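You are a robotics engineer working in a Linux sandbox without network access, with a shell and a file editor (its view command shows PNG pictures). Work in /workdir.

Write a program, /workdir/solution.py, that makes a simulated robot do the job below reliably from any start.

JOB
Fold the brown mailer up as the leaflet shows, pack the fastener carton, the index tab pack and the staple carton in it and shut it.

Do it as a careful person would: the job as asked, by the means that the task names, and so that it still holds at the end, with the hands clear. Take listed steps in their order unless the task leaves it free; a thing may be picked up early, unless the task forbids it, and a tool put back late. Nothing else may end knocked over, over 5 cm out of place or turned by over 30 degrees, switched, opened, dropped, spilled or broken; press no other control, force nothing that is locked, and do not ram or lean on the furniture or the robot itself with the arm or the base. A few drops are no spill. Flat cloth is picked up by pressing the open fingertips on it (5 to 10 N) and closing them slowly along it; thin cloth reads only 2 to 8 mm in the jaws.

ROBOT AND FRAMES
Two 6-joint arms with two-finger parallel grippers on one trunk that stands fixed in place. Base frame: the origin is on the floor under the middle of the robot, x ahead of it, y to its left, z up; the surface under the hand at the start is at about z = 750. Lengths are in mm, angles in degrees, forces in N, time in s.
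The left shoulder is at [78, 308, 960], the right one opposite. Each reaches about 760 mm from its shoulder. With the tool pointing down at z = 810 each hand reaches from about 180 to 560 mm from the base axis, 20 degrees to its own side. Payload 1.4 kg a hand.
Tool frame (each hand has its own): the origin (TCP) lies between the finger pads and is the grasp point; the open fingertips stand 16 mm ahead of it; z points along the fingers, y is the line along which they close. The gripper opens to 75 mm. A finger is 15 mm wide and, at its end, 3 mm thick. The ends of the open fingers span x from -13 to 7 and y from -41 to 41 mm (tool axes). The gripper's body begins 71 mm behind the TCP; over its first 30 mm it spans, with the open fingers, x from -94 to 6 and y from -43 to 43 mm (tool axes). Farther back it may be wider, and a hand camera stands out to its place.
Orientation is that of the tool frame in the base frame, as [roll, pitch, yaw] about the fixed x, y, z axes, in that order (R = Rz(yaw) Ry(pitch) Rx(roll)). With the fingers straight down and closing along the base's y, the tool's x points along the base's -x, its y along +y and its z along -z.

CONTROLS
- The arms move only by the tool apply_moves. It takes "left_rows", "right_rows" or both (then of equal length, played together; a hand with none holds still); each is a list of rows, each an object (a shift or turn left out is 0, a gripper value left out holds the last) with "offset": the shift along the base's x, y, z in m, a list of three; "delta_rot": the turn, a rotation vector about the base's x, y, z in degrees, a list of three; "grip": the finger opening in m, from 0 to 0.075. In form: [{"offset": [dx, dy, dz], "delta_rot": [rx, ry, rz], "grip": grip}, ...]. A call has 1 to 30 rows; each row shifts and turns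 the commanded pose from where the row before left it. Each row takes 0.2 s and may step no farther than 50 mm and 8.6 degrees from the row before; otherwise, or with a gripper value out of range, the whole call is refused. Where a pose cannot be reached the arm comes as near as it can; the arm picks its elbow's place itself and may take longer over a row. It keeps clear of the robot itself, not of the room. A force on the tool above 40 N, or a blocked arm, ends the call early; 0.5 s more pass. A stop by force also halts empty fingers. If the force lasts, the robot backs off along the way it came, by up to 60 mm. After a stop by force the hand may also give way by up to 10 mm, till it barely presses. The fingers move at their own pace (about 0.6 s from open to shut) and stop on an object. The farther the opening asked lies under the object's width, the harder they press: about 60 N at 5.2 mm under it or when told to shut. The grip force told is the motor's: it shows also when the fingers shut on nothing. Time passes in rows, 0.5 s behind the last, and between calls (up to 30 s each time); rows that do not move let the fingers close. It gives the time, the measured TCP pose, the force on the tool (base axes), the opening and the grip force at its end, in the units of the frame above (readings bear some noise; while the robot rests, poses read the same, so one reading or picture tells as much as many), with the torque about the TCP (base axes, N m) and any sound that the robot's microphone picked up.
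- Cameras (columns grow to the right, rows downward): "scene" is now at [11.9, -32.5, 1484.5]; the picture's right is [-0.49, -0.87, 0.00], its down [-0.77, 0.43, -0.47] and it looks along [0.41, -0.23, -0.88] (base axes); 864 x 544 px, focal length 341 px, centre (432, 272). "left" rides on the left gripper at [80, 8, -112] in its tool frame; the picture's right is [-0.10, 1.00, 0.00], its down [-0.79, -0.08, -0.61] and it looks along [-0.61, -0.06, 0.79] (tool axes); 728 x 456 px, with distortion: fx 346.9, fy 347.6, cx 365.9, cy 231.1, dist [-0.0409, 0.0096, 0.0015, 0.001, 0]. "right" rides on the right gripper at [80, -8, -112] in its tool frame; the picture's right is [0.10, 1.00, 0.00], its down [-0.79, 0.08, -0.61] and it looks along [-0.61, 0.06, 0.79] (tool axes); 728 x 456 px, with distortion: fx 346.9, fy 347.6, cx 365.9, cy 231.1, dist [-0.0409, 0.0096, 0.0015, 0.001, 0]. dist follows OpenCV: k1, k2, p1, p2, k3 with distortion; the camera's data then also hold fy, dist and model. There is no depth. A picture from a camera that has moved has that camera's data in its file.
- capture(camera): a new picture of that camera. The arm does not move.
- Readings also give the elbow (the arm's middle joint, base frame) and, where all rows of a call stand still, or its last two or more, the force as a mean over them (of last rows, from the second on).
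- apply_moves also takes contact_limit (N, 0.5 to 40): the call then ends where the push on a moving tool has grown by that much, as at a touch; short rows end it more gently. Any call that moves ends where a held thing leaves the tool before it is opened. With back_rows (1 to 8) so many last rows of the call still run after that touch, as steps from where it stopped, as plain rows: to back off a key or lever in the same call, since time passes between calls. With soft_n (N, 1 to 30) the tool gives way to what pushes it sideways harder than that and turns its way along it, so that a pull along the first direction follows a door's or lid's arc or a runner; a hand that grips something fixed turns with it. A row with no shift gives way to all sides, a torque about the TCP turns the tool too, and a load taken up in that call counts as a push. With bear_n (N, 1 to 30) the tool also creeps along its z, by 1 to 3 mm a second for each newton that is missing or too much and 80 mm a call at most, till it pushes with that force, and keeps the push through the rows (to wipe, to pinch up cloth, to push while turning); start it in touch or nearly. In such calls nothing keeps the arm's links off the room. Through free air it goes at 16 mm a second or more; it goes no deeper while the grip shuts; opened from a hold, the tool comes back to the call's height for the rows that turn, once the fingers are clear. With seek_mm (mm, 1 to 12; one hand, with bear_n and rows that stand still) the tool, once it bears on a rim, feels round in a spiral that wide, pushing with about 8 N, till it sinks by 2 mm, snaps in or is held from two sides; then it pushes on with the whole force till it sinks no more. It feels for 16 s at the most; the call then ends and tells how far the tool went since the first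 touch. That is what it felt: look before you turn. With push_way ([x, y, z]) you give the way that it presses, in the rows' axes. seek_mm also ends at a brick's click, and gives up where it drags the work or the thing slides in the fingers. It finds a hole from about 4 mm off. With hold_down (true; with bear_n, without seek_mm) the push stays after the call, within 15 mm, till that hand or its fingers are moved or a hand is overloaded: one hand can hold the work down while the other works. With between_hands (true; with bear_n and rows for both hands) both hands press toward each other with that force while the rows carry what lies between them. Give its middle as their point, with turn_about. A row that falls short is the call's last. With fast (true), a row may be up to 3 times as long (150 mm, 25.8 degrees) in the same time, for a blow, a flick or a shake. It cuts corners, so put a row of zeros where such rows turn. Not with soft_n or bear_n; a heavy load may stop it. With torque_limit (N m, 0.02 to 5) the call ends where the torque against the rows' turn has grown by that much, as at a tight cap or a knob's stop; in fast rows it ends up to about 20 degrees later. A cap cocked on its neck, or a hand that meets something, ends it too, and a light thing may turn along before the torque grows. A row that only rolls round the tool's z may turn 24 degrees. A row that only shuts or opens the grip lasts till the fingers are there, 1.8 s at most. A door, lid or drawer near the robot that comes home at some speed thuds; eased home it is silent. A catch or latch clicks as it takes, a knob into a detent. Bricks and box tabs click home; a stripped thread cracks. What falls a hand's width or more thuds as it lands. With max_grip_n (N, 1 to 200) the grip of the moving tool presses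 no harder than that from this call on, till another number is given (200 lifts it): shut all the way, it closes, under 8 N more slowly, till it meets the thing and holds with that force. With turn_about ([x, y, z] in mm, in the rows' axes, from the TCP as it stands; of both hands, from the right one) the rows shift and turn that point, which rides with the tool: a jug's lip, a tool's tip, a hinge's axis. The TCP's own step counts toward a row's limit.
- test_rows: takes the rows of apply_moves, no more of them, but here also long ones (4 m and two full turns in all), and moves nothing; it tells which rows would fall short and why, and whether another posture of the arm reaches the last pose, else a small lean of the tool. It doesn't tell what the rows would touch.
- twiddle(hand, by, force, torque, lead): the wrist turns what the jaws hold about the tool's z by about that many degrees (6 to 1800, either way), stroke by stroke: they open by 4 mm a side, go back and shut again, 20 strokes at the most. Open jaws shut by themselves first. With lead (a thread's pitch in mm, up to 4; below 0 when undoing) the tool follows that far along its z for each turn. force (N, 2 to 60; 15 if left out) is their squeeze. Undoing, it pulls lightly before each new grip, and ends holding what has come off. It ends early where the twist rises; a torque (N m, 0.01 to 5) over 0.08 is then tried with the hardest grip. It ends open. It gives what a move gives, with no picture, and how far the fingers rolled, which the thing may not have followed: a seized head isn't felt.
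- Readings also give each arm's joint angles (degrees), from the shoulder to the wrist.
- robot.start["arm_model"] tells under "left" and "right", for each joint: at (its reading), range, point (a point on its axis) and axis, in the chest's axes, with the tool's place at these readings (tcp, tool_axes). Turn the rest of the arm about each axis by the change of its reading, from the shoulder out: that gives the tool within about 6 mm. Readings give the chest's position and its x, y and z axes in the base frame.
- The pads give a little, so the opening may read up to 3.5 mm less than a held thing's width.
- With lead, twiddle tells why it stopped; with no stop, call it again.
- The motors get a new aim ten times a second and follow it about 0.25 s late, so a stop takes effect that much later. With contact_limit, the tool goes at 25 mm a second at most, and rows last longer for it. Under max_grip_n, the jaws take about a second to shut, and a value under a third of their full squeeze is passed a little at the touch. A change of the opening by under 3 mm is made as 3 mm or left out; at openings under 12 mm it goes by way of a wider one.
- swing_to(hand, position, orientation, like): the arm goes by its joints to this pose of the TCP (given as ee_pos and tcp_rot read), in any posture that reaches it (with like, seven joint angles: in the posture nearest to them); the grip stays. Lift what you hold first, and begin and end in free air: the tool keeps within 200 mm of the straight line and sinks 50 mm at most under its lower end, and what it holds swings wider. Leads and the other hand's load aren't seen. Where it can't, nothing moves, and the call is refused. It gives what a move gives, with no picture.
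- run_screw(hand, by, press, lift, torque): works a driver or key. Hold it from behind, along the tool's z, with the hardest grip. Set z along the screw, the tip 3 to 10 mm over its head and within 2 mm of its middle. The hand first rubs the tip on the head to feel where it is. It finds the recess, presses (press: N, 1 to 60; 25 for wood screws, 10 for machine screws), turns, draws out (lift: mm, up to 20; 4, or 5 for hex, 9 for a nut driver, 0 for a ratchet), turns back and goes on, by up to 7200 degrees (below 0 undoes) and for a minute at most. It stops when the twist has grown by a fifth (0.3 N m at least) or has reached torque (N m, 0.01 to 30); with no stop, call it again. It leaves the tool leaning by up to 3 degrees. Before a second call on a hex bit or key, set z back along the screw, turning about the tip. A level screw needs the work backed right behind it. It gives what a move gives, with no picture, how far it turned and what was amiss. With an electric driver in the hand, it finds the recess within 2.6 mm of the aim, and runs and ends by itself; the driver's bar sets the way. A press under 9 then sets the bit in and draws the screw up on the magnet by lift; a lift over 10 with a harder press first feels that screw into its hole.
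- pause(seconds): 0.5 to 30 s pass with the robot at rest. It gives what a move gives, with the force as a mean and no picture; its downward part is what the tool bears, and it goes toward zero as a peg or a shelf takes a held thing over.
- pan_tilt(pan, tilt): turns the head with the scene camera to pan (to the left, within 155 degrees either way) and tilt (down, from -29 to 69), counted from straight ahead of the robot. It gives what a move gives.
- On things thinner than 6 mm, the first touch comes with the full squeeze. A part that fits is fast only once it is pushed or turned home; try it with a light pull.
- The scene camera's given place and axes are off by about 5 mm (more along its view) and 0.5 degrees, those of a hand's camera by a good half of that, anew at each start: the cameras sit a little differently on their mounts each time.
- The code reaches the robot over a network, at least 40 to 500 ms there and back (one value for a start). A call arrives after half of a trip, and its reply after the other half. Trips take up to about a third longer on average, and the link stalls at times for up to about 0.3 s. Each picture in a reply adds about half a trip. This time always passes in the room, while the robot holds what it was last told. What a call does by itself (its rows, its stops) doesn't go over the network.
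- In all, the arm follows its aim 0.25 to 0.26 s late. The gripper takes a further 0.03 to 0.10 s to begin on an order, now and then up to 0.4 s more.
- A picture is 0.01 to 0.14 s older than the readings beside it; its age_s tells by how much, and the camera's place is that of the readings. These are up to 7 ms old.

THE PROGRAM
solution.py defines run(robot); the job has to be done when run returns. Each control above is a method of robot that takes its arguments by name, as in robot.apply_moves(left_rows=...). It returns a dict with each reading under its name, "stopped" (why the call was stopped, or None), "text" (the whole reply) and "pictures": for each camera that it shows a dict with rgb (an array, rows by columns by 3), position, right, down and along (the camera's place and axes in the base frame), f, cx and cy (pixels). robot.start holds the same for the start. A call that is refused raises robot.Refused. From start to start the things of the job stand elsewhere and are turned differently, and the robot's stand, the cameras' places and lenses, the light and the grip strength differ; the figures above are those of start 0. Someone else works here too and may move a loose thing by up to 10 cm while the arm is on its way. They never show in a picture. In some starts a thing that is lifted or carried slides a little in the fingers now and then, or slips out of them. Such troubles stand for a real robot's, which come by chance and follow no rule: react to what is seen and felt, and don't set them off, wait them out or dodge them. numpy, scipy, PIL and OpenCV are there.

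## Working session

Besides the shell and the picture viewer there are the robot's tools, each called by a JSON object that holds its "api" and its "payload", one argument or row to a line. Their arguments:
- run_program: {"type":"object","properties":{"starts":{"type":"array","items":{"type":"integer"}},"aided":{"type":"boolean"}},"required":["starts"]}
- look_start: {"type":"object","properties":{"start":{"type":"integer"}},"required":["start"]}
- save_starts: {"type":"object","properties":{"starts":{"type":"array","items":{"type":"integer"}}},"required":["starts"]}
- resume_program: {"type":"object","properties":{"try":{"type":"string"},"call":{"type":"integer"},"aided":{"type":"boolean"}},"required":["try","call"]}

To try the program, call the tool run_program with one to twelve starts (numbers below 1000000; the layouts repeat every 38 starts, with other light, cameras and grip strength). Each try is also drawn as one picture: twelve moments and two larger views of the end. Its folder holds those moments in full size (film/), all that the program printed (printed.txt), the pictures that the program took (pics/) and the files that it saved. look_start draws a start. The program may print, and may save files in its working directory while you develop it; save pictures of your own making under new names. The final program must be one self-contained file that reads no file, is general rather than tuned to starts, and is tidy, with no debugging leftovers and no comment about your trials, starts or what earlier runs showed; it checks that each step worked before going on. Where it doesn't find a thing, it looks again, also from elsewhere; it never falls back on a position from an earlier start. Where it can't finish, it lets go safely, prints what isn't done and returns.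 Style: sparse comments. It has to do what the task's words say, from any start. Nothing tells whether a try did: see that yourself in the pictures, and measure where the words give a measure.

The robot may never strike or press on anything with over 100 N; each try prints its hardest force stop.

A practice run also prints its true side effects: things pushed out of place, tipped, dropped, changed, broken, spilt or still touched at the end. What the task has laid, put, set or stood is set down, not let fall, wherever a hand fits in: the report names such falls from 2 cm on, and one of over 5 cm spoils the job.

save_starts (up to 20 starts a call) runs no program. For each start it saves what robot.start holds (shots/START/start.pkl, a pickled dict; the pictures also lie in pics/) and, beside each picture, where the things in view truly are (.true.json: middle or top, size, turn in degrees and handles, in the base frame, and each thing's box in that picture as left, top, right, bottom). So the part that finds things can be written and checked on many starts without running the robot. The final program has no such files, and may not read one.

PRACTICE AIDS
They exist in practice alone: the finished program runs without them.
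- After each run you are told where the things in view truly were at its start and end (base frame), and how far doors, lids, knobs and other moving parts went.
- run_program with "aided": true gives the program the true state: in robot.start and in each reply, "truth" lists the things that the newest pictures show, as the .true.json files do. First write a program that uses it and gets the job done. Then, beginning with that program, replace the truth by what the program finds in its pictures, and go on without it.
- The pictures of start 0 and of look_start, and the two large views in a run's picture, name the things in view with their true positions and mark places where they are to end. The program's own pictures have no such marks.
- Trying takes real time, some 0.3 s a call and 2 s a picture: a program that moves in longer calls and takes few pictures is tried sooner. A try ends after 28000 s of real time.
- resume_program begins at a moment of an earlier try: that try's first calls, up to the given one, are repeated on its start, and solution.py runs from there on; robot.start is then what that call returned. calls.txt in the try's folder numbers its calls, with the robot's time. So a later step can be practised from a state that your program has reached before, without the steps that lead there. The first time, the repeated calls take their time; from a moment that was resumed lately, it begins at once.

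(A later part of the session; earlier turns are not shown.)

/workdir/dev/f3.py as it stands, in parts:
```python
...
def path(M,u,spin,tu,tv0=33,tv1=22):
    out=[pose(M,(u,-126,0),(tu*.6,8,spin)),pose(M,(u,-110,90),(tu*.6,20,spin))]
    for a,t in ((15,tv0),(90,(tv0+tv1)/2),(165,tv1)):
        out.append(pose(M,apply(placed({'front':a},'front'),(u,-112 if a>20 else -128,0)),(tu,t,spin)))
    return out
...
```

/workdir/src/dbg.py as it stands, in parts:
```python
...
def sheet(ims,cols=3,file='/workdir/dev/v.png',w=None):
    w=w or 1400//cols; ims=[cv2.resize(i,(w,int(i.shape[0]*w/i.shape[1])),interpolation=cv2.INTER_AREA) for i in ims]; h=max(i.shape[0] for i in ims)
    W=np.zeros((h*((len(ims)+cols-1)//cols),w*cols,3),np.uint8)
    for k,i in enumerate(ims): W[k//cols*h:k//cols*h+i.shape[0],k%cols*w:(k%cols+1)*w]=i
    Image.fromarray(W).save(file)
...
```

```bash
cd /workdir && cat src/b_box.py src/c_cam.py
```

```text
from a_base import *


# ---------------------------------------------------------------- the mailer
# Its frame: u to the right, v to the back, the origin under the middle of its base.
# The base's own fold is how far it is tipped up about its back crease.

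def arc(centre, r, a0, a1, n=5):
    return [(centre[0] + r * cosd(a), centre[1] + r * sind(a)) for a in np.linspace(a0, a1, n)]


def mirrored(points):
    return [(-u, v) for u, v in points[::-1]]


SIDE = {1: 'right', -1: 'left'}
EAR = [(89.9, 60.5), (140, 61), (143.3, 64.5), (143.3, 109), (118, 123.7), (89.9, 124.3)]
WING = [(82, 128), (92, 130.5), (105, 136.5), (118, 147), (130, 160), (142, 177), (142, 209), (82, 231)]
FLAP = [(78, 237.8)] + arc((62, 283.9), 16, 0, 90)


class Panel:
    """A stiff piece of the blank; it folds up about a line that lies `far` along `out`."""

    def __init__(self, parent, out, far, outline):
        self.parent, self.outline = parent, np.array(outline, float)
        self.out = vec(*out, 0)
        self.pivot = self.out * far + vec(0, 0, CARD / 2)

    def fold(self, angle):
        R = rx(angle * self.out[1]) if self.out[1] else ry(-angle * self.out[0])
        return frame(self.pivot - R @ self.pivot, R)

    def sides(self):
        """Both ends and the outward normal of each side."""
        A, B = self.outline, np.roll(self.outline, -1, 0)
        N = (B - A)[:, ::-1] * (1, -1) / np.linalg.norm(B - A, axis=1, keepdims=True)
        return A, B, N


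def panels():
    def box(u0, u1, v0, v1):
        return [(u0, v0), (u1, v0), (u1, v1), (u0, v1)]

    found = {'base': Panel(None, (0, -1), -57.5, box(-93.2, 93.2, -57.5, 57.5)),
             'front': Panel('base', (0, -1), 57.5, box(-89.9, 89.9, -126.2, -57.5)),
             'back': Panel('base', (0, 1), 57.5, box(-89.9, 89.9, 57.5, 126.6)),
             'lid': Panel('back', (0, 1), 126.6, box(-82, 82, 126.6, 237.8)),
             'flap': Panel('lid', (0, 1), 237.8, FLAP + mirrored(FLAP))}
    for s, side in SIDE.items():
        for name, parent, far, outline in (
                ('front ear', 'front', 89.9, [(u, -v) for u, v in EAR[::-1]]),
                ('back ear', 'back', 89.9, EAR),
                ('wing', 'lid', 82, WING),
                ('outer', 'base', 93.2, box(93.2, 162.3, -59, 59)),
                ('top', side + ' outer', 162.3, box(162.3, 169.1, -54.5, 54.5)),
                ('inner', side + ' top', 169.1, [(169.1, -54.5), (234.5, -52.5), (234.5, 52.5), (169.1, 54.5)])):
            found[f'{side} {name}'] = Panel(parent, (s, 0), far, outline if s > 0 else mirrored(outline))
    return found


PANELS = panels()


def placed(folds, name):
    """The frame that takes a panel from its place in the flat blank to where the folds put it."""
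    panel = PANELS[name]
    T = panel.fold(folds.get(name, 0))
    return T if panel.parent is None else placed(folds, panel.parent) @ T


def astride(heading, flip=1):
    """Jaws on both faces of a flat panel, the fingers pointing along it."""
    z, y = vec(cosd(heading), sind(heading), 0), vec(0, 0, flip)
    return np.c_[np.cross(y, z), y, z]
from b_box import *


# ---------------------------------------------------------------- pictures

def sample(img, uv, border=None):
    shape = uv.shape[:-1]
    uv = uv.reshape(1, -1, 2) if uv.ndim == 2 else uv
    how = dict(borderMode=cv2.BORDER_REPLICATE) if border is None else dict(borderValue=border)
    out = cv2.remap(img, uv.astype(np.float32), None, cv2.INTER_LINEAR, **how)
    return out.reshape(shape + img.shape[2:])


class View:
    """A picture with its camera; T is the best known pose, told the one that the robot gave."""

    def __init__(self, name, data):
        self.name = name
        self.rgb = data['rgb']
        self.h, self.w = self.rgb.shape[:2]
        u, _, vt = np.linalg.svd(np.array([data['right'], data['down'], data['along']], float).T)
        self.T = self.told = frame(data['position'], u @ vt)
        self.f = vec(data['f'], data.get('fy', data['f']))
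        self.centre = vec(data['cx'], data['cy'])
        self.dist = vec(*data.get('dist', [0] * 5))
        self.soft = cv2.GaussianBlur(self.rgb.astype(np.float32), (0, 0), 0.7)
        self.hidden = np.zeros((self.h, self.w), np.float32)

    def project(self, P, T=None):
        T = self.T if T is None else T
        c = (P - T[:3, 3]) @ T[:3, :3]
        z = np.maximum(c[..., 2], 1e-3)
        x, y = c[..., 0] / z, c[..., 1] / z
        k1, k2, p1, p2, k3 = self.dist
        r2 = np.minimum(x * x + y * y, 3)
        k = 1 + r2 * (k1 + r2 * (k2 + r2 * k3))
        xy = np.stack([x * k + 2 * p1 * x * y + p2 * (r2 + 2 * x * x),
                       y * k + p1 * (r2 + 2 * y * y) + 2 * p2 * x * y], -1)
        return np.clip(xy * self.f + self.centre, -9000, 9000)

    def on_level(self, uv, z):
        K = np.array([[self.f[0], 0, self.centre[0]], [0, self.f[1], self.centre[1]], [0, 0, 1]])
        n = cv2.undistortPoints(np.asarray(uv, float).reshape(-1, 1, 2), K, self.dist).reshape(-1, 2)
        d = np.c_[n, np.ones(len(n))] @ self.T[:3, :3].T
        return self.T[:3, 3] + d * ((z - self.T[2, 3]) / d[:, 2:])

    def shows(self, uv):
        inside = (uv > 3).all(-1) & (uv < (self.w - 4, self.h - 4)).all(-1)
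        return inside & (sample(self.hidden, uv) < .5)

    def hide(self, solids, grow, T=None):
        mask = np.zeros((self.h, self.w), np.uint8)
        for P in solids:
            cv2.fillConvexPoly(mask, cv2.convexHull(self.project(P, T).astype(np.int32)), 1)
        mask = cv2.dilate(mask, np.ones((2 * grow + 1,) * 2, np.uint8))
        self.hidden = np.maximum(self.hidden, mask)

    def from_above(self, T, us, vs):
        """The picture laid out on the plane of the frame T; rows run along vs."""
        U, V = np.meshgrid(us, vs)
        return sample(self.soft, self.project(apply(T, np.stack([U, V, 0 * U], -1))), 0)

    def colour_at(self, P):
        uv = self.project(P)
        uv = uv[self.shows(uv)]
        if len(uv) < 5:
            raise Trouble('the mailer is out of sight')
        return np.median(sample(self.soft, uv), 0)

    def likeness(self, colour, shaded=False):
        """How much each pixel looks like the card; in shade it is darker and warmer."""
        d = np.log(self.soft + 6) - np.log(colour + 6).astype(np.float32)
        light = d.mean(-1)
        tint = d - light[..., None]
        like = np.exp(-(tint ** 2).sum(-1) / (2 * .13 ** 2)) * np.clip((light + 1.1) / .6, 0, 1)
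        if shaded:
            warm = np.exp(-((tint - (.13, 0, -.13)) ** 2).sum(-1) / (2 * .09 ** 2))
            like = np.maximum(like, warm * np.interp(light, (-1.55, -1.25, -.6, -.3), (0, 1, 1, 0)))
        return like.astype(np.float32)

    def learn_card(self, colour):
        self.log, self.like = np.log(self.soft + 6), self.likeness(colour, shaded=True)


# ---------------------------------------------------------------- the flat blank

NOTCH = arc((0, -126.2), 10, 90, 0) + [(89, -126.2)]
SLOTS = [[(84.5, v), (84.5, v + 22), (88.3, v + 22), (88.3, v), (84.5, v)] for v in (19.5, -41.5)]
RIM = [NOTCH, [(u, -v) for u, v in EAR[:0:-1]], [(145, -59), (162, -59)],
       [(164, -54.5), (234.5, -52.5), (234.5, -43)], [(234.5, -18), (234.5, 18)],
       [(234.5, 43), (234.5, 52.5), (164, 54.5)], [(162, 59), (145, 59)], EAR[1:], WING[1:], [(78, 242)] + FLAP[1:] + [(0, 299.9)]]


def edge_points(chains, step=4):
    """Points along the right half's cut edges and their mirror images, with outward normals."""
    points, normals = [], []
    for chain in chains:
        for a, b in zip(np.array(chain[:-1], float), np.array(chain[1:], float)):
            n = max(1, round(np.linalg.norm(b - a) / step))
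            t = unit(b - a)
            for k in range(n):
                p = a + (b - a) * (k + .5) / n
                for s in (1, -1):
                    points.append((s * p[0], p[1], CARD))
                    normals.append((s * t[1], -t[0], 0))
    return np.array(points), np.array(normals)


BLANK_EDGE, BLANK_NORMAL = edge_points(RIM + SLOTS)
BLANK_FACE = np.array([(u, v, CARD) for u in range(-70, 71, 10) for v in range(-100, 220, 10)], float)


def spot_blank(view):
    """Rough pose of the flat blank, by its outline in a top view of the desk."""
    step = 4.
    xs, ys = np.arange(-150, 1100, step), np.arange(-850, 700, step)
    top = view.from_above(flat(0, 0, 0, TABLE + CARD), xs, ys)
    light = np.log(top[..., 1] + top[..., 2] + 12)
    n = 85
    best = (-np.inf,)
    for yaw in np.arange(-180, 180, 3.):
        stencil = np.zeros((2 * n + 1,) * 2, np.float32)
        for s in (1, -1):
            ij = np.rint((BLANK_EDGE - 6 * s * BLANK_NORMAL) @ rz(yaw).T / step).astype(int) + n
            np.add.at(stencil, (ij[:, 1], ij[:, 0]), s)
        score = cv2.matchTemplate(light, stencil, cv2.TM_CCORR)
        j, i = np.unravel_index(score.argmax(), score.shape)
        best = max(best, (score[j, i], xs[i + n], ys[j + n], yaw))
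    return flat(*best[1:])


def swing_onto_blank(view, M, like, span=72):
    """Turns a camera's pose till the blank's outline roughly covers what the picture shows."""
    like = np.where(view.hidden > 0, np.nan, cv2.GaussianBlur(like, (0, 0), 3)).astype(np.float32)
    steps = np.arange(-span, span + 1, 4.)
    shifts = np.stack(np.meshgrid(steps, steps), -1).reshape(-1, 1, 2)
    inner, outer = (apply(M, (BLANK_EDGE + s * BLANK_NORMAL)[::3]) for s in (-4, 4))
    best = (-np.inf,)
    for roll in (-5, -2.5, 0, 2.5, 5):
        T = view.T @ frame(R=rz(roll))
        a, b = (sample(like, view.project(P, T)[None] + shifts, np.nan) for P in (inner, outer))
        score = np.nansum(a - b, 1)
        best = max(best, (score.max(), roll, *shifts[score.argmax(), 0]))
    _, roll, du, dv = best
    tilt = np.degrees(vec(.9 * dv, -.85 * du, 0) / view.f[0])
    return view.T @ frame(R=rz(roll) @ from_rotvec(tilt))


def find_edges(view, like, colour, uv, normal, reach):
    """For each point, how far along its normal the card ends, and whether an end was seen."""
    s = np.arange(-reach - 2, reach + 2.1, .5)
    line = uv[:, None] + normal[:, None] * s[None, :, None]
    card, rgb = sample(like, line), sample(view.soft, line)
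    strength = np.linalg.norm(rgb[:, 2:-6] - rgb[:, 6:-2], axis=-1) / np.linalg.norm(colour)
    strength *= np.clip(card[:, :-8] - .7 * card[:, 8:], 0, 1) * (sample(view.hidden, line)[:, 4:-4] < .5)
    s = s[4:-4]
    i, k = np.arange(len(uv)), np.argmax(strength * (1 - .4 * (s / reach) ** 2), 1)
    slope = np.linalg.norm(rgb[:, 3:-5] - rgb[:, 5:-3], axis=-1)
    w = np.maximum(slope - .5 * slope[i, k][:, None], 0) * (np.abs(s[None] - s[k][:, None]) <= 2)
    return (w * s).sum(1) / (w.sum(1) + 1e-9), (strength[i, k] > .06) & (k > 0) & (k < len(s) - 1)


def fit_blank(view, M, reaches, rough=False):
    """The camera's pose relative to the flat blank, and the share of its outline that agrees."""
    colour = view.colour_at(apply(M, BLANK_FACE))
    like = view.likeness(colour)
    T = inv(M) @ (swing_onto_blank(view, M, like) if rough else view.T)
    for reach in reaches:
        uv = view.project(BLANK_EDGE, T)
        seen = view.shows(uv)
        if seen.sum() < 40:
            return T, 0.
        P, N, uv = BLANK_EDGE[seen], BLANK_NORMAL[seen], uv[seen]
        along = view.project(P + np.cross((0, 0, .5), N), T) - uv
        normal = along[:, ::-1] * (1, -1) / (np.linalg.norm(along, axis=1, keepdims=True) + 1e-9)
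        normal *= np.sign((normal * (view.project(P + .5 * N, T) - uv)).sum(1, keepdims=True))
        d, found = find_edges(view, like, colour, uv, normal, reach)
        target = uv + normal * d[:, None]
        # Far edges crowd together in the picture; in a wide search they count only by their length there.
        weight = found * (np.minimum(np.linalg.norm(along, axis=1), 1) if reach > 5 else 1)
        for _ in range(4):
            def miss(x):
                moved = frame(T[:3, 3] + x[:3], from_rotvec(x[3:]) @ T[:3, :3])
                return ((target - view.project(P, moved)) * normal).sum(1)
            r = miss(np.zeros(6))
            J = np.array([(r - miss(e)) / .05 for e in .05 * np.eye(6)]).T
            w = weight / (1 + (r / max(.5, reach / 4)) ** 2)
            x = np.linalg.solve(J.T @ (J * w[:, None]) + np.diag([.02] * 3 + [.3] * 3), J.T @ (w * r))
            T = frame(T[:3, 3] + x[:3], from_rotvec(x[3:]) @ T[:3, :3])
    return T, (found & (np.abs(r) < 1)).mean()


def find_fingertips(view, opening):
    """Where the two fingertips stand out against the card: (tool point, pixel) pairs."""
    mount = camera_mount(view.name)
    grey = view.soft.sum(-1)
    found = []
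    for s in (1, -1):
        tip = vec(6, s * (opening / 2 + 1.5), 15.3)
        uv = view.project(tip, mount)
        u0, v0 = int(uv[0]) - 32, int(uv[1]) - 32
        patch = cv2.resize(grey[v0:v0 + 80, u0:u0 + 64], None, fx=4, fy=4, interpolation=cv2.INTER_CUBIC)
        bright, dark = np.percentile(patch, 70), np.percentile(patch[240:], 8)
        _, labels, stats, _ = cv2.connectedComponentsWithStats((patch < (bright + dark) / 2).astype(np.uint8))
        if bright < 1.6 * dark or len(stats) < 2:
            continue
        blob = labels == 1 + stats[1:, cv2.CC_STAT_AREA].argmax()
        top = np.flatnonzero(blob.any(1))[0]
        if top < 8 or top > 240 or not (16 < blob[top + 16].sum() < 64 and blob[top + 60].sum() < 130):
            continue
        u = np.nonzero(blob[top:top + 10])[1].mean()
        found.append((tip, vec(u0 + (u + .5) / 4 - .5, v0 + top / 4 - .5)))
    return found


# ---------------------------------------------------------------- the mailer at any stage

def rims(step=5):
    """Points round each panel: owner, place, outward normal, and the panel whose crease it lies on."""
    found = []
    for k, (name, panel) in enumerate(PANELS.items()):
        for a, b, n in zip(*panel.sides()):
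            count = round(np.linalg.norm(b - a) / step)
            for p in a + (b - a) * (np.arange(count)[:, None] + .5) / max(count, 1):
                crease = -1
                for j, (other, o) in enumerate(PANELS.items()):
                    on_line = o.outline[np.abs((o.outline - o.pivot[:2]) @ o.out[:2]) < .1] @ np.abs(o.out[1::-1])
                    if (name in (other, o.parent) and o.parent and abs((p - o.pivot[:2]) @ o.out[:2]) < .1
                            and on_line.min() < p @ np.abs(o.out[1::-1]) < on_line.max()):
                        crease = j
                found.append((k, *p, CARD / 2, *n, 0, crease))
    found = np.array(found)
    return found[:, 0].astype(int), found[:, 1:4], found[:, 4:7], found[:, 7].astype(int)


RIM_OWNER, RIM_POINT, RIM_NORMAL, RIM_CREASE = rims()
NAMES = list(PANELS)
SIDES = [panel.sides() for panel in PANELS.values()]


def frames_of(M, folds):
    T = {None: M}
    for name, panel in PANELS.items():
        T[name] = T[panel.parent] @ panel.fold(folds.get(name, 0))
    return np.array([T[name] for name in NAMES])


def carried(F, P):
    return np.einsum('nij,nj->ni', F[:, :3, :3], P) + F[:, :3, 3]


def first_hit(F, eye, P):
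    """The panel that the ray from the eye through each point meets first, or -1."""
    near, which = np.full(len(P), np.inf), np.full(len(P), -1)
    for k, (T, (A, _, N)) in enumerate(zip(F, SIDES)):
        o, d = apply(inv(T), eye), (P - eye) @ T[:3, :3]
        t = (np.copysign(CARD / 2, o[2]) + CARD / 2 - o[2]) / (d[:, 2] + 1e-9)
        inside = ((o[:2] + t[:, None] * d[:, :2]) @ N.T < (A * N).sum(1) + .6).all(1)
        hit = inside & (t > 0) & (t < near)
        near[hit], which[hit] = t[hit], k
    return which


class Edges:
    """The mailer's edges that should show in a picture."""

    def __init__(self, view, M, folds, only=None):
        F, eye = frames_of(M, folds), view.T[:3, 3]
        bent = np.array([abs(folds.get(name, 0)) > 30 for name in NAMES] + [True])
        keep = bent[RIM_CREASE] & (True if only is None else np.isin(RIM_OWNER, [NAMES.index(n) for n in only]))
        owner, local, outward = RIM_OWNER[keep], RIM_POINT[keep], RIM_NORMAL[keep]
        P, face = carried(F[owner], local), F[owner, :3, 2]
        out = np.einsum('nij,nj->ni', F[owner, :3, :3], outward)
        ray = (P - eye) / np.linalg.norm(P - eye, axis=1, keepdims=True)
        across = np.cross(ray, np.cross(face, out))
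        across *= np.sign((across * out).sum(1, keepdims=True)) / (np.linalg.norm(across, axis=1, keepdims=True) + 1e-9)
        lift = CARD / 2 * np.sign((across * face).sum(1))
        P, local = P + lift[:, None] * face, local + lift[:, None] * (0, 0, 1)
        pixel = np.linalg.norm(P - eye, axis=1, keepdims=True) / view.f[0]
        own = first_hit(F, eye, P - (CARD + pixel) * across) == owner
        beyond = first_hit(F, eye, P + (1.5 + 2 * pixel) * across)
        alike = (beyond >= 0) & (np.abs((F[beyond, :3, 2] * face).sum(1)) > .94)
        uv = view.project(P)
        keep = own & ~alike & view.shows(uv)
        self.owner, self.local, self.uv, self.clear = owner[keep], local[keep], uv[keep], beyond[keep] < 0
        along = view.project(P + .5 * np.cross(face, out))[keep] - self.uv
        self.normal = along[:, ::-1] * (1, -1) / (np.linalg.norm(along, axis=1, keepdims=True) + 1e-9)
        self.normal *= np.sign((self.normal * (view.project(P + across)[keep] - self.uv)).sum(1, keepdims=True))
        self.view = view

    def strength(self, s):
        """How much each point's surroundings, s pixels farther out, look like the card's edge."""
        view = self.view
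        line = self.uv[:, None] + self.normal[:, None] * np.asarray(s, float)[None, :, None]
        step = self.normal[:, None]
        a, b = sample(view.log, line - step), sample(view.log, line + step)
        inside, outside = sample(view.like, line - 2 * step), sample(view.like, line + 2 * step)
        cut = np.linalg.norm(a - b, axis=-1) * (sample(view.hidden, line) < .5)
        return cut * np.where(self.clear[:, None], np.clip(inside - .7 * outside, 0, 1), inside * outside)

    def find(self, reach):
        s = np.arange(-reach - 1, reach + 1.1, .5)
        e = self.strength(s)
        i, k = np.arange(len(e)), np.argmax(e * (1 - .4 * (s / reach) ** 2), 1)
        w = np.maximum(e - .6 * e[i, k][:, None], 0) * (np.abs(s[None] - s[k][:, None]) <= 2)
        self.target = self.uv + self.normal * ((w * s).sum(1) / (w.sum(1) + 1e-9))[:, None]
        self.found = (e[i, k] > .05) & (k > 0) & (k < len(s) - 1)

    def miss(self, F):
        return ((self.target - self.view.project(carried(F[self.owner], self.local))) * self.normal).sum(1)

    def score(self):
        return (np.clip(self.strength((-.7, 0, .7)).max(1) / .15, 0, 1) - .4).sum() if len(self.uv) else 0


def family(name):
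    return [name] + [n for child, panel in PANELS.items() if panel.parent == name for n in family(child)]


def fit_mailer(view, M, folds, loose, reaches=(8, 6, 4, 3, 2)):
    """Fits the mailer's place and the folds named in loose to a picture; also gives the share of edges that agree."""
    spread = vec(8, 8, 4, *[6] * len(loose))

    def state(x):
        return M @ frame((x[0], x[1], 0), rz(x[2])), {**folds, **{n: folds[n] + d for n, d in zip(loose, x[3:])}}

    x = 0 * spread
    for reach in reaches:
        edges = Edges(view, *state(x))
        if not len(edges.uv):
            raise Trouble('the mailer is out of sight')
        edges.find(reach)
        r = edges.miss(frames_of(*state(x)))
        J = np.array([(r - edges.miss(frames_of(*state(x + d)))) / .05 for d in .05 * np.eye(len(x))]).T
        step = 0 * x
        for _ in range(4):
            w = edges.found / (1 + ((r - J @ step) / max(.5, reach / 4)) ** 2)
            step = np.linalg.solve(J.T @ (J * w[:, None]) + np.diag(spread ** -2), J.T @ (w * r) - x / spread ** 2)
        x = x + step
    return *state(x), (edges.found & (np.abs(r - J @ step) < 1)).mean()


def seek_mailer(view, M, folds):
    """Rough place of a mailer that has been moved, by its outline."""
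    edges = Edges(view, M, folds)
    P = carried(frames_of(np.eye(4), folds)[edges.owner], edges.local)[edges.clear][::2]
    across, like = 3 * edges.normal[edges.clear][::2], cv2.GaussianBlur(view.like, (0, 0), 2)
    steps = np.arange(-140, 141, 7.)
    shifts = np.array([[(x, y, 0)] for x in steps for y in steps])
    best = (-np.inf,)
    for turn in range(-32, 33, 4):
        uv = view.project(apply(M @ frame(R=rz(turn)), P) + shifts)
        score = (sample(like, uv - across) - sample(like, uv + across)).sum(1)
        best = max(best, (score.max(), turn, score.argmax()))
    return shifted(M @ frame(R=rz(best[1])), shifts[best[2], 0])


def guesses(name):
    """The ways that a fold may lie, with those that go along with it."""
    if name == 'back':
        return [{'base': a * tipped, 'back': a} for tipped, most in ((0, 100), (1, 45)) for a in range(0, most, 3)]
    if name == 'lid':
        return [{'lid': a, 'flap': np.interp(a, (70, 84), (63, 90))} for a in range(-9, 100, 3)]
    return [{name: a} for a in range(-39, 125, 3)]


# ---------------------------------------------------------------- the goods

# Each carton's size, and sums of red, green and blue that are positive for its colour.
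GOODS = {'fastener carton': ((100, 42, 17), [(-.5, -.5, .76), (0, -1, .9)]),
         'index tab pack': ((85, 45, 16), [(-1.5, 2.23, -1), (1, -.88, 0)]),
         'staple carton': ((65, 38, 16), [(-1, .86, 0), (0, .93, -1)])}
BOARD = 8
COMPASS = np.array([(cosd(a), sind(a)) for a in range(0, 360, 10)])


def corners(size):
    return np.array([(a * size[0] / 2, b * size[1] / 2, c * size[2]) for a in (-1, 1) for b in (-1, 1) for c in (0, 1)])


def coloured(rgb, name):
    return (rgb @ np.transpose(GOODS[name][1]) > 2).all(-1)


def find_carton(view, name, level, near, within):
    """The frame of a lying carton's underside, by the outline of its colour; None where it doesn't show."""
    size = GOODS[name][0]
    mask = coloured(view.soft, name) & (view.hidden < .5)
    mask = cv2.morphologyEx(mask.astype(np.uint8), cv2.MORPH_OPEN, np.ones((2, 2), np.uint8))
    glare = (view.soft[..., 2] > 140) & (view.soft[..., 2] > .88 * view.soft[..., 0])
    best = (4.5, None)
    for joined in (mask, mask | glare):
        labels = cv2.connectedComponents(cv2.dilate(joined, np.ones((3, 3), np.uint8)))[1] * mask
        for k in 1 + np.flatnonzero(np.bincount(labels.ravel())[1:] > 40):
            hull = cv2.convexHull(np.argwhere(labels == k)[:, ::-1].astype(np.float32))[:, 0] - .5
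            centre, (a, b), turn = cv2.minAreaRect(view.on_level(hull, level + size[2])[:, :2].astype(np.float32))
            farthest = hull[(hull @ COMPASS.T).argmax(0)]
            free = view.shows(farthest + 3 * COMPASS)
            if not (.7 < max(a, b) / size[0] < 1.6 and .6 < min(a, b) / size[1] < 2 and free.sum() > 20
                    and np.linalg.norm(np.subtract(centre, near)) < within):
                continue

            def miss(x):
                r = (view.project(apply(flat(*x, level), corners(size))) @ COMPASS.T).max(0) - (farthest * COMPASS).sum(1) - .5
                return np.where(r > 0, r / 2, r)[free]

            fit = least_squares(miss, (*centre, turn + 90 * (b > a)), loss='soft_l1', f_scale=.7)
            misfit = np.abs(fit.fun).mean() * np.linalg.norm(view.T[:3, 3] - (*centre, level)) / view.f[0]
            if misfit < best[0]:
                best = (misfit, flat(*fit.x, level))
    return best[1]
```

```bash
cd /workdir && cat src/d_rig.py src/dbg.py dev/driver.py dev/resume.py; cat runs/074_start205/printed.txt | head -40
```

```text
from c_cam import *


# ---------------------------------------------------------------- moving the arms

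class To:
    """A place on a hand's way: the tool's pose, the opening, the push (N) and the speed (mm a second)."""

    def __init__(self, T, grip=None, push=(0, 0, 0), speed=120):
        self.T, self.grip, self.push, self.speed = T, grip, vec(*push), speed


def route(A, stops, about):
    rows = []
    for B in stops:
        grip = A.grip if B.grip is None else B.grip
        pace = B.speed / 5
        far = np.linalg.norm(apply(B.T, about) - apply(A.T, about))
        n = int(np.ceil(max(1, far / pace, gap(A.T, B.T)[1] / min(7, pace / 1.5), abs(grip - A.grip) / max(pace, 12),
                            np.linalg.norm(B.push - A.push) / max(pace / 2, 2.5))))
        rows += [To(blend(A.T, B.T, t, about), A.grip + (grip - A.grip) * t, A.push + (B.push - A.push) * t)
                 for t in np.arange(1, n + 1) / n]
        A = rows[-1]
    return rows


class Rig:
    def __init__(self, robot):
        self.robot = robot
        self.arms = {h: Arm(h, robot.start) for h in HANDS}
        self.clicks = 0
        self.squeeze = 200
        self.sightings = []
        self.tips = []
        self.scene_error = np.eye(4)
        self.misfit = np.inf

    def call(self, name, **args):
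        try:
            return getattr(self.robot, name)(**args)
        except self.robot.Refused as refusal:
            for arm in self.arms.values():
                arm.stay()
            raise Trouble(f'{name} was refused: {refusal}') from None

    def here(self, hand):
        arm = self.arms[hand]
        return To(arm.goal, arm.grip, arm.push)

    def play(self, paths):
        """Plays rows of (true pose, grip) with each joint led by its friction."""
        n = max(map(len, paths.values()))
        plans = {}
        for h, path in paths.items():
            arm = self.arms[h]
            aim, way, plan = arm.aim, arm.way, []
            for row in path + path[-1:] * (n - len(path)):
                q = arm.joints_for(row.T)
                if slack(q) < -1:
                    raise Trouble(f'the {h} arm cannot reach {row.T[:3, 3].round()} (joints {q.round()})')
                way = np.clip(way + (q - aim) / .12, -1, 1)
                aim = q
                plan.append((aim, way, row.grip, row.push))
            plans[h] = plan
        self.send(plans)

    def send(self, plans):
        """Plays steps of (joints, way, grip, push); where a thing merely slips from the jaws, it goes on."""
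        rows, steps = {h: [] for h in plans}, []
        for k, step in enumerate(zip(*plans.values())):
            targets = {}
            for h, (aim, way, _, push) in zip(plans, step):
                arm = self.arms[h]
                q = aim + arm.lead(aim, way) + give(h, aim + arm.offset, push, arm.point)
                q = np.clip(q, LIMITS[:, 0] + (1, 1, -4, .5, .5, .5), LIMITS[:, 1] - .5)
                targets[h] = forward(h, q)
            parts = int(max(np.ceil(max(np.divide(gap(self.arms[h].command, T), (49, 8.4)))) for h, T in targets.items()))
            parts = max(parts, 1)
            steps += [k] * parts
            for h, (aim, way, grip, push) in zip(plans, step):
                arm = self.arms[h]
                row = {'offset': ((targets[h][:3, 3] - arm.command[:3, 3]) / parts / 1000).tolist(),
                       'delta_rot': (to_rotvec(targets[h][:3, :3] @ arm.command[:3, :3].T) / parts).tolist(),
                       'grip': float(np.clip(grip, 0, 75)) / 1000}
                rows[h] += [row] * parts
                arm.command, arm.aim, arm.way, arm.grip, arm.push = targets[h], aim, way, grip, push
        reached = True
        for a in range(0, len(steps), 30):
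            reply = self.call('apply_moves', **{h + '_rows': r[a:a + 30] for h, r in rows.items()}, max_grip_n=self.squeeze)
            self.take(reply)
            why = reply['stopped']
            slipped = why and re.search(r'row (\d+).*left the tool', why)
            if slipped:
                k = steps[a + int(slipped[1]) - 1]
                for arm in self.arms.values():
                    arm.command = arm.reading
                still = {h: [(arm.aim, arm.way, arm.grip, arm.push)] * (steps[-1] + 1) for h, arm in self.arms.items()}
                return self.send({h: plan[k:] for h, plan in {**still, **plans}.items()})
            if why:
                for arm in self.arms.values():
                    arm.stay()
                raise Trouble(why)
            for far, turned in re.findall(r'short by ([\d.]+) mm and ([\d.]+) deg', reply['text']):
                reached &= float(far) < 12 and float(turned) < 6
        if not reached:
            raise Trouble('a pose was out of reach')

    def take(self, reply):
        for arm in self.arms.values():
            arm.read(reply)
        self.clicks += sum(line.count('click') for line in reply['text'].split('\n') if line.startswith('heard'))

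    def move(self, hand, *stops):
        self.both({hand: stops})

    def both(self, stops):
        self.play({h: route(self.here(h), s, self.arms[h].point) for h, s in stops.items()})

    def swing(self, goals):
        """Takes hands through free air by their joints; goals holds a (pose, grip) for each."""
        paths = {}
        for h, (T, grip) in goals.items():
            arm = self.arms[h]
            q = arm.joints_for(T)
            n = int(np.ceil(max(np.abs(q - arm.aim).max() / 5, gap(arm.goal, T)[0] / 32, 1))) + 2
            ease = np.linspace(0, 1, n + 1)[1:]
            ease = .5 * ease + .25 * (1 - np.cos(np.pi * ease))
            paths[h] = [To(forward(h, arm.aim + (q - arm.aim) * t + arm.offset), arm.grip if grip is None else grip)
                        for t in ease]
            paths[h].append(paths[h][-1])
            arm.trim = np.zeros(6)
        self.play(paths)
        for h in goals:
            self.arms[h].learn()

    def settle(self, *hands, within=1.2, tries=3):
        """Nudges joints that have stuck short of their aim or slid past it."""
        for _ in range(tries):
            plans = {}
            for h in hands:
                arm = self.arms[h]
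                if gap(arm.pose, arm.goal)[0] < within:
                    continue
                miss = np.clip(arm.miss, -.7, .7)
                way = np.where(np.abs(miss) > .12, np.sign(miss), arm.way)
                arm.trim = np.clip(arm.trim + np.where(way == arm.way, .8, .4) * miss, -1.3, 1.3)
                plans[h] = [(arm.aim, way, arm.grip, arm.push)] * 2
            if not plans:
                return
            self.send(plans)

    def follow(self, hand, stop, way, added, within=np.inf):
        """Goes to a stop with some push added along a way, and gives the push that its lag calls for next."""
        arm = self.arms[hand]
        for _ in range(4):
            self.move(hand, To(stop.T, stop.grip, stop.push + added * way, stop.speed))
            lever = levers(hand, arm.q, arm.point)
            stiffness = way @ np.linalg.solve(lever.T @ (lever / STIFFNESS[:, None]) / 1000 + np.eye(3), way)
            short = arm.short @ way
            added = np.clip(added + .45 * stiffness * short, -2.5, 2.5)
            if short < within:
                break
        return added

    def look(self, name):
        view = View(name, self.call('capture', camera=name)['pictures'][name])
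        if name == 'scene':
            view.T = view.told @ self.scene_error
            return view
        arm = self.arms[name]
        view.q = inverse(name, view.told @ inv(camera_mount(name))) - arm.PLAY * arm.way
        view.T = forward(name, view.q + arm.offset) @ arm.mount
        view.hide(hand_solids(arm.opening), 12, arm.mount)
        return view

    def calibrate(self, guesses):
        """Fits the joints' offsets, the cameras' seats and each place of the blank to all sightings."""
        def unpack(x):
            offsets, seats = {}, {}
            for h, k in zip(HANDS, (0, 12)):
                mount = camera_mount(h)
                offsets[h] = x[k:k + 6]
                seats[h] = frame(mount[:3, 3] + x[k + 6:k + 9], from_rotvec(x[k + 9:k + 12]) @ mount[:3, :3])
            blanks = [flat(M[0, 3] + d[0], M[1, 3] + d[1], yaw_of(M) + d[2])
                      for M, d in zip(guesses, x[24:].reshape(-1, 3))]
            return blanks, offsets, seats

        spread = np.r_[np.tile([1.2, 1, 1, 3, 2.5, 2.5, 3, 3, 3, .4, .4, .4], 2), np.tile([7, 7, .6], len(guesses))]

        def residuals(x):
            blanks, offsets, seats = unpack(x)
            r = [x / spread]
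            for h, q, T, k in self.sightings:
                E = inv(forward(h, q + offsets[h])) @ blanks[k] @ T @ inv(seats[h])
                r += [E[:3, 3] / .8, to_rotvec(E[:3, :3]) / .25]
            for view, tip, uv in self.tips:
                r.append((view.project(tip, seats[view.name]) - uv) / .7)
            return np.concatenate(r)

        x = 0 * spread
        for _ in range(4):
            r, step = residuals(x), 0 * x
            J = np.array([(residuals(x + d) - r) / .01 for d in .01 * np.eye(len(x))]).T
            for _ in range(12):
                w = (1 + (r + J @ step) ** 2) ** -.5
                step = -np.linalg.solve(J.T @ (J * w[:, None]), J.T @ (w * r))
            x = x + step
        blanks, offsets, seats = unpack(x)
        for h, arm in self.arms.items():
            arm.offset, arm.mount = offsets[h], seats[h]
        self.misfit = np.percentile(np.abs(residuals(x)[len(x):]), 80)
        return blanks[-1]

    def wait(self, seconds):
        self.take(self.call('pause', seconds=seconds))
import sys,pickle,os,time
from e_job import *
from PIL import Image
np.set_printoptions(precision=1,suppress=True,linewidth=200)
SHORT={'front wall':'F','back wall':'B','left front ear':'lfe','right front ear':'rfe','left back ear':'lbe','right back ear':'rbe','left outer wall':'lo','right outer wall':'ro','left wall top':'lt','right wall top':'rt','left inner wall':'li','right inner wall':'ri','lid':'L','left lid wing':'lw','right lid wing':'rw','tuck flap':'T'}
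class DRig(Rig):
    n=0; now=0; watch=(); full=False; truth={}; quiet=False
    def call(self,name,**args):
        r=super().call(name,**args); self.n+=1; self.now=r.get('time_s',self.now)
        self.truth={t['name'].replace('brown mailer ',''):t for t in r.get('truth',[])}
        if name!='capture':
            odd=[l for l in r['text'].split('\n') if not l.startswith(('time_s','left_','right_','chest','head pan','left joints','right joints','stops so far'))]
            if odd: print('   !!',self.n,*odd)
            for h in HANDS:
                f=vec(*r.get(h+'_contact_force',(0,0,0)))
                if np.linalg.norm(f)>25:
                    import traceback; w=[f'{x.name}:{x.lineno}' for x in traceback.extract_stack() if x.filename.endswith('e_job.py')]
                    print('   !!',self.n,'FORCE',h,f'{np.linalg.norm(f):.0f}',f,*w[::-1][:2])
        return r
    def state(self):
        t=self.truth; m=t.get('brown mailer')
        s=' '.join(f"{v}={t[k]['now']:.1f}" for k,v in SHORT.items() if k in t and (min(abs(t[k]['now']),abs(t[k]['now']-90))>1.5 or self.full or (k in self.watch)))
        return (f"M={m['centre'][0]:.0f},{m['centre'][1]:.0f},{m['centre'][2]:.0f} {m['yaw']:.0f} t{m['tilt']} " if m else '')+s
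    def tell(self,tag,M=np.eye(4),hands=HANDS,cams=('scene',)):
        tr={}
        for c in cams:
            v=self.look(c); tr.update(self.truth); Image.fromarray(v.rgb).save(f'v_{self.n:03d}_{tag.replace(" ","_")}_{c}.jpg',quality=90)
        if cams: self.truth=tr
        s=''
        for h in hands:
            a=self.arms[h]; s+=f" {h[0]}: p={apply(inv(M),a.pose[:3,3])} e={M[:3,:3].T@(a.pose[:3,3]-a.goal[:3,3])} o={a.opening:.0f}"
        print(f'#{self.n} {self.now:.0f}s {tag}:',self.state(),s)
    def save(self,name,**extra):
        d={k:v for k,v in self.__dict__.items() if k!='robot'}
        pickle.dump((d,extra),open(f'ck_{name}.pkl','wb')); print(f'== checkpoint {name} at call {self.n}')
    def load(self,run,name):
        d,extra=pickle.load(open(f'/workdir/runs/{run}/ck_{name}.pkl','rb')); self.__dict__.update(d)
        for a in self.arms.values(): a.__dict__.setdefault('push',np.zeros(3)); a.__dict__.setdefault('point',vec(2,0,16))
        return extra
def begin():
    sys.stdout=open('out.txt','w',buffering=1)
def tool(p,z,y,at=(0,0,0)):
    z=unit(z); y=unit(np.array(y,float)-z*(z@np.array(y,float))); R=np.c_[np.cross(y,z),y,z]
    return frame(np.array(p,float)-R@vec(*at),R)
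def link_frames(hand,T):
    q=inverse(hand,T); R=rz(q[0]); p=SHOULDER+R@vec(20,0,0); F=[]
    for turn,link in ((q[1],(0,0,264)),(q[2]-90,(245,0,60)),(q[3],(74,0,0))):
        R=R@ry(turn); p=p+R@vec(*link); F.append(frame(p,R))
    F.append(frame(p,R@rz(90-q[4])))
    F=[MIRROR@f for f in F] if hand=='left' else F
    return np.array(F[:3]+[F[3]]+[T@MIRROR if hand=='left' else T])
_link,_sph=pickle.load(open('/workdir/dev/spheres.pkl','rb'))
def spheres(hand,T):
    f=link_frames(hand,T)[_link]; return np.einsum('kij,kj->ki',f[:,:3,:3],_sph[:,:3])+f[:,:3,3]
def clear(L,R):
    A,B=spheres('left',L),spheres('right',R)
    return (np.linalg.norm(A[:,None]-B[None],axis=-1)-_sph[:,3][:,None]-_sph[:,3][None]).min()
def room(hand,T):
    s=spheres(hand,T); r=_sph[:,3]; use=_link>=2
    box=np.hypot(np.maximum(s[:,0]-160,0),np.maximum(s[:,2]-885,0))-r
    cyl=np.hypot(s[:,0]-60,s[:,1]-(300 if hand=='left' else -300))-r-62
    return min(box[use].min(),cyl[use].min())

class DJob(Job):
    forces=False; errors=False
    first=0
    def steps(self): return super().steps()[self.first:]
    def attempt(self,what,step,doubts):
        def wrapped():
            try: step()
            except Trouble as e:
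                import traceback; print('TB',' < '.join(f'{f.name}:{f.lineno}' for f in traceback.extract_tb(e.__traceback__)[::-1])); raise
        ok=super().attempt(what,wrapped,doubts)
        if ok: self.mark(f's{[w for w,*_ in Job.steps(self)].index(what)+1}')
        return ok
    def note(self,tag,*cams,view=None):
        rig=self.rig; tr=dict(rig.truth)
        if view is not None:
            import copy; v=copy.copy(view); v.soft=v.log=v.like=None; v.hidden=v.hidden.astype(np.uint8)
            pickle.dump((v,rig.truth,self.M,dict(self.folds)),open(f'v_{rig.n:03d}_{tag.split()[0]}_scene.pkl','wb')); Image.fromarray(v.rgb).save(f'v_{rig.n:03d}_{tag.split()[0]}_scene.jpg',quality=90)
        for c in cams:
            v=rig.look(c); tr.update(rig.truth); Image.fromarray(v.rgb).save(f'v_{rig.n:03d}_{tag.split()[0]}_{c}.jpg',quality=90)
            v.soft=None; v.hidden=v.hidden.astype(np.uint8); pickle.dump((v,rig.truth,self.M,dict(self.folds)),open(f'v_{rig.n:03d}_{tag.split()[0]}_{c}.pkl','wb'))
        rig.truth=tr
        s=''
        for h in HANDS:
            p=self.where(h)
            if np.hypot(*p[:2])<330 and p[2]<190: s+=f" {h[0].upper()}{p}"+(f"o{rig.arms[h].opening:.0f}")+(f" F{self.M[:3,:3].T@rig.arms[h].force}" if self.forces else '')+(f" e{p-apply(inv(self.M)@rig.arms[h].goal,rig.arms[h].point)} p{self.M[:3,:3].T@rig.arms[h].push}" if self.errors else '')
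        print(f'#{rig.n} {rig.now:.0f}s {tag}:',rig.state(),s)
    def save(self,name):
        for v,_,_ in self.rig.tips: v.rgb=v.soft=v.hidden=None
        self.rig.save(name,**{k:v for k,v in self.__dict__.items() if k!='rig'})
    def load(self,run,name):
        self.__dict__.update(self.rig.load(run,name))
    def mark(self,name): self.save(name)
def start(robot,run=None,name=None):
    begin(); job=DJob(DRig(robot))
    if run: job.load(run,name); job.first=int(name[1:])
    return job

LONG={'front wall':'front','back wall':'back','lid':'lid','tuck flap':'flap'}
for _s in ('left','right'): LONG.update({f'{_s} front ear':f'{_s} front ear',f'{_s} back ear':f'{_s} back ear',f'{_s} outer wall':f'{_s} outer',f'{_s} wall top':f'{_s} top',f'{_s} inner wall':f'{_s} inner',f'{_s} lid wing':f'{_s} wing'})
def true_folds(t): return {v:t[k]['now'] for k,v in LONG.items() if k in t}
def load_view(f):
    v,t,M,folds=pickle.load(open(f,'rb')); v.soft=cv2.GaussianBlur(v.rgb.astype(np.float32),(0,0),.7); v.hidden=v.hidden.astype(np.float32); return v,t,M,folds
def overlay(v,M,folds,z=3,pad=25):
    e=Edges(v,M,folds); e.find(2); lo=np.maximum(e.uv.min(0)-pad,0).astype(int); hi=(e.uv.max(0)+pad).astype(int)
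    im=cv2.resize(v.rgb[lo[1]:hi[1],lo[0]:hi[0]],None,fx=z,fy=z,interpolation=cv2.INTER_CUBIC); r=np.abs(e.miss(frames_of(M,folds)))
    for p,f,d,c in zip(e.uv,e.found,r,e.clear): cv2.circle(im,tuple(((p-lo+.5)*z).astype(int)),1,((0,255,0) if c else (0,255,255)) if f and d<1 else (255,0,0),-1)
    return im
def sheet(ims,cols=3,file='/workdir/dev/v.png',w=None):
    w=w or 1400//cols; ims=[cv2.resize(i,(w,int(i.shape[0]*w/i.shape[1])),interpolation=cv2.INTER_AREA) for i in ims]; h=max(i.shape[0] for i in ims)
    W=np.zeros((h*((len(ims)+cols-1)//cols),w*cols,3),np.uint8)
    for k,i in enumerate(ims): W[k//cols*h:k//cols*h+i.shape[0],k%cols*w:(k%cols+1)*w]=i
    Image.fromarray(W).save(file)
def patch(name,*pairs):
    import inspect,textwrap,e_job
    s=textwrap.dedent(inspect.getsource(getattr(Job,name)))
    for a,b in pairs:
        assert a in s,a
        s=s.replace(a,b)
    d={}; exec(s,e_job.__dict__,d); setattr(Job,name,d[name])
import sys; sys.path.insert(0,'/workdir/src')
from dbg import *
import traceback
def run(robot):
    job=start(robot); rig=job.rig
    try: job.work()
    except Exception as e:
        print('TB',' < '.join(f'{f.name}:{f.lineno}' for f in traceback.extract_tb(e.__traceback__)[::-1]),repr(e)); job.note('FAILED','scene')
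import sys; sys.path.insert(0,'/workdir/src')
from dbg import *
import traceback
def run(robot):
    job=start(robot,'069_start103','s6')
    try: job.steps()[0][1](); job.note('done','scene')
    except Exception as e:
        print('TB',' < '.join(f'{f.name}:{f.lineno}' for f in traceback.extract_tb(e.__traceback__)[::-1]),repr(e)); job.note('FAILED','scene')
Trouble with the back wall and the left side: the back wall does not stand upright.
Trouble with the back wall and the left side: the front is not between the fingers.
Trouble with the back wall and the left side: the left arm cannot reach [ 262. -328.  854.] (joints [73. 78.  9. 49. 93. 12.]).
Trouble with the back wall and the left side: the left arm cannot reach [ 262. -328.  853.] (joints [73. 78.  9. 48. 93. 12.]).
Not done: the back wall and the left side, the right side, packing the fastener carton, packing the index tab pack, packing the staple carton, the right wing, the tuck flap, the left wing, shutting the lid.
```

```bash
cd /workdir && ls runs/074_start205/pics | sed -n 1,200p | grep scene.png | tr '\n' ' '; sed -n 235,270p runs/074_start205/calls.txt | cut -c1-150; cat > dev/t_back.py <<'E'
import sys; sys.path.insert(0,'/workdir/src')
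from dbg import *
ims=[]
for s,ks in ((205,(270,286,288)),(207,(293,295,303))):
    for k in ks:
        im=np.array(Image.open(f'/workdir/runs/074_start{s}/pics/{k}_scene.png').convert('RGB'))
        ims.append(cv2.resize(im[110:370,290:650],None,fx=2,fy=2,interpolation=cv2.INTER_CUBIC))
sheet(ims,3,w=620)
E
python3 dev/t_back.py
```

```text
000_scene.png 004_scene.png 030_scene.png 031_scene.png 046_scene.png 048_scene.png 073_scene.png 087_scene.png 090_scene.png 100_scene.png 117_scene.png 120_scene.png 148_scene.png 151_scene.png 162_scene.png 182_scene.png 186_scene.png 194_scene.png 213_scene.png 214_scene.png 241_scene.png 242_scene.png 243_scene.png 256_scene.png 270_scene.png 286_scene.png 288_scene.png 297_scene.png 306_scene.png 307_scene.png 319_scene.png 320_scene.png 327_scene.png 328_scene.png 235 479.9 s apply_moves
236 479.9 s capture
237 483.3 s apply_moves
238 484.8 s apply_moves
239 485.8 s apply_moves
240 486.8 s apply_moves
241 487.7 s apply_moves
242 490.2 s apply_moves
243 491.9 s apply_moves
244 493.7 s apply_moves
245 496.3 s apply_moves
246 497.4 s apply_moves
247 502.6 s apply_moves
248 504.4 s apply_moves
249 505.5 s apply_moves
250 506.7 s apply_moves
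251 506.7 s capture
252 508.1 s apply_moves
253 508.1 s capture
254 512.6 s apply_moves
255 514.2 s apply_moves
256 515.2 s apply_moves
257 516.2 s apply_moves
258 517.2 s apply_moves
259 519.5 s apply_moves
260 520.7 s apply_moves
261 521.5 s apply_moves
262 521.5 s capture
263 524.1 s apply_moves
264 525.4 s apply_moves
265 526.2 s apply_moves
266 530.3 s apply_moves
267 532.7 s apply_moves
268 533.9 s apply_moves
269 535.2 s apply_moves
270 539.2 s apply_moves
```

View /workdir/dev/v.png

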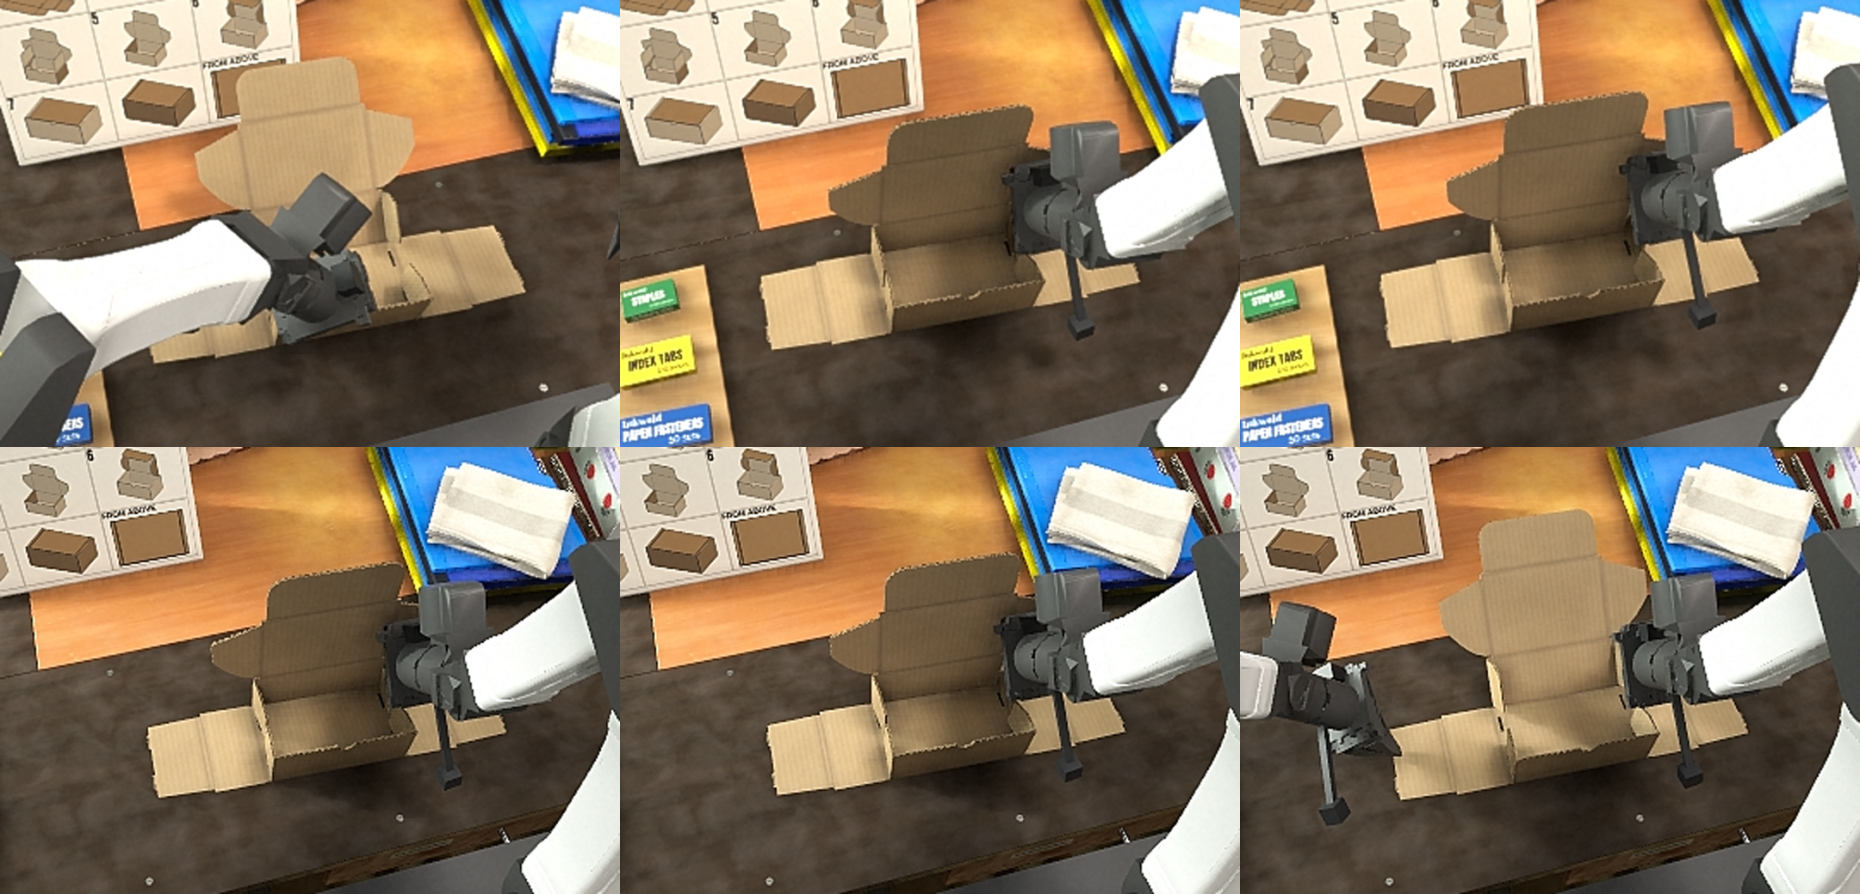

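```bash
cd /workdir && cat > dev/t_back.py <<'E'
import sys; sys.path.insert(0,'/workdir/src')
from dbg import *
ims=[]
for s,ks in ((205,(297,306,307,319)),):
    for k in ks:
        im=np.array(Image.open(f'/workdir/runs/074_start{s}/pics/{k}_scene.png').convert('RGB'))
        ims.append(cv2.resize(im[90:400,280:700],None,fx=2,fy=2,interpolation=cv2.INTER_CUBIC))
sheet(ims,2,w=700)
E
python3 dev/t_back.py; ls runs/074_start205 runs/074_start205/pics | head -30; cat runs/074_start205/pics/297_scene.json | head -c 600
```

```text
runs/074_start205:
calls.txt
film
film.png
pics
printed.txt
solution.py

runs/074_start205/pics:
000_left.json
000_left.png
000_right.json
000_right.png
000_scene.json
000_scene.png
004_scene.json
004_scene.png
007_left.json
007_left.png
009_left.json
009_left.png
012_left.json
012_left.png
014_left.json
014_left.png
018_right.json
018_right.png
021_right.json
021_right.png
024_right.json
{"position": [20.1, -17.7, 1486.6], "right": [-0.2596, -0.9657, 0.0], "down": [-0.8359, 0.2247, -0.5007], "along": [0.4836, -0.13, -0.8656], "f": 384.5, "cx": 432.0, "cy": 272.0, "age_s": 0.03}
```

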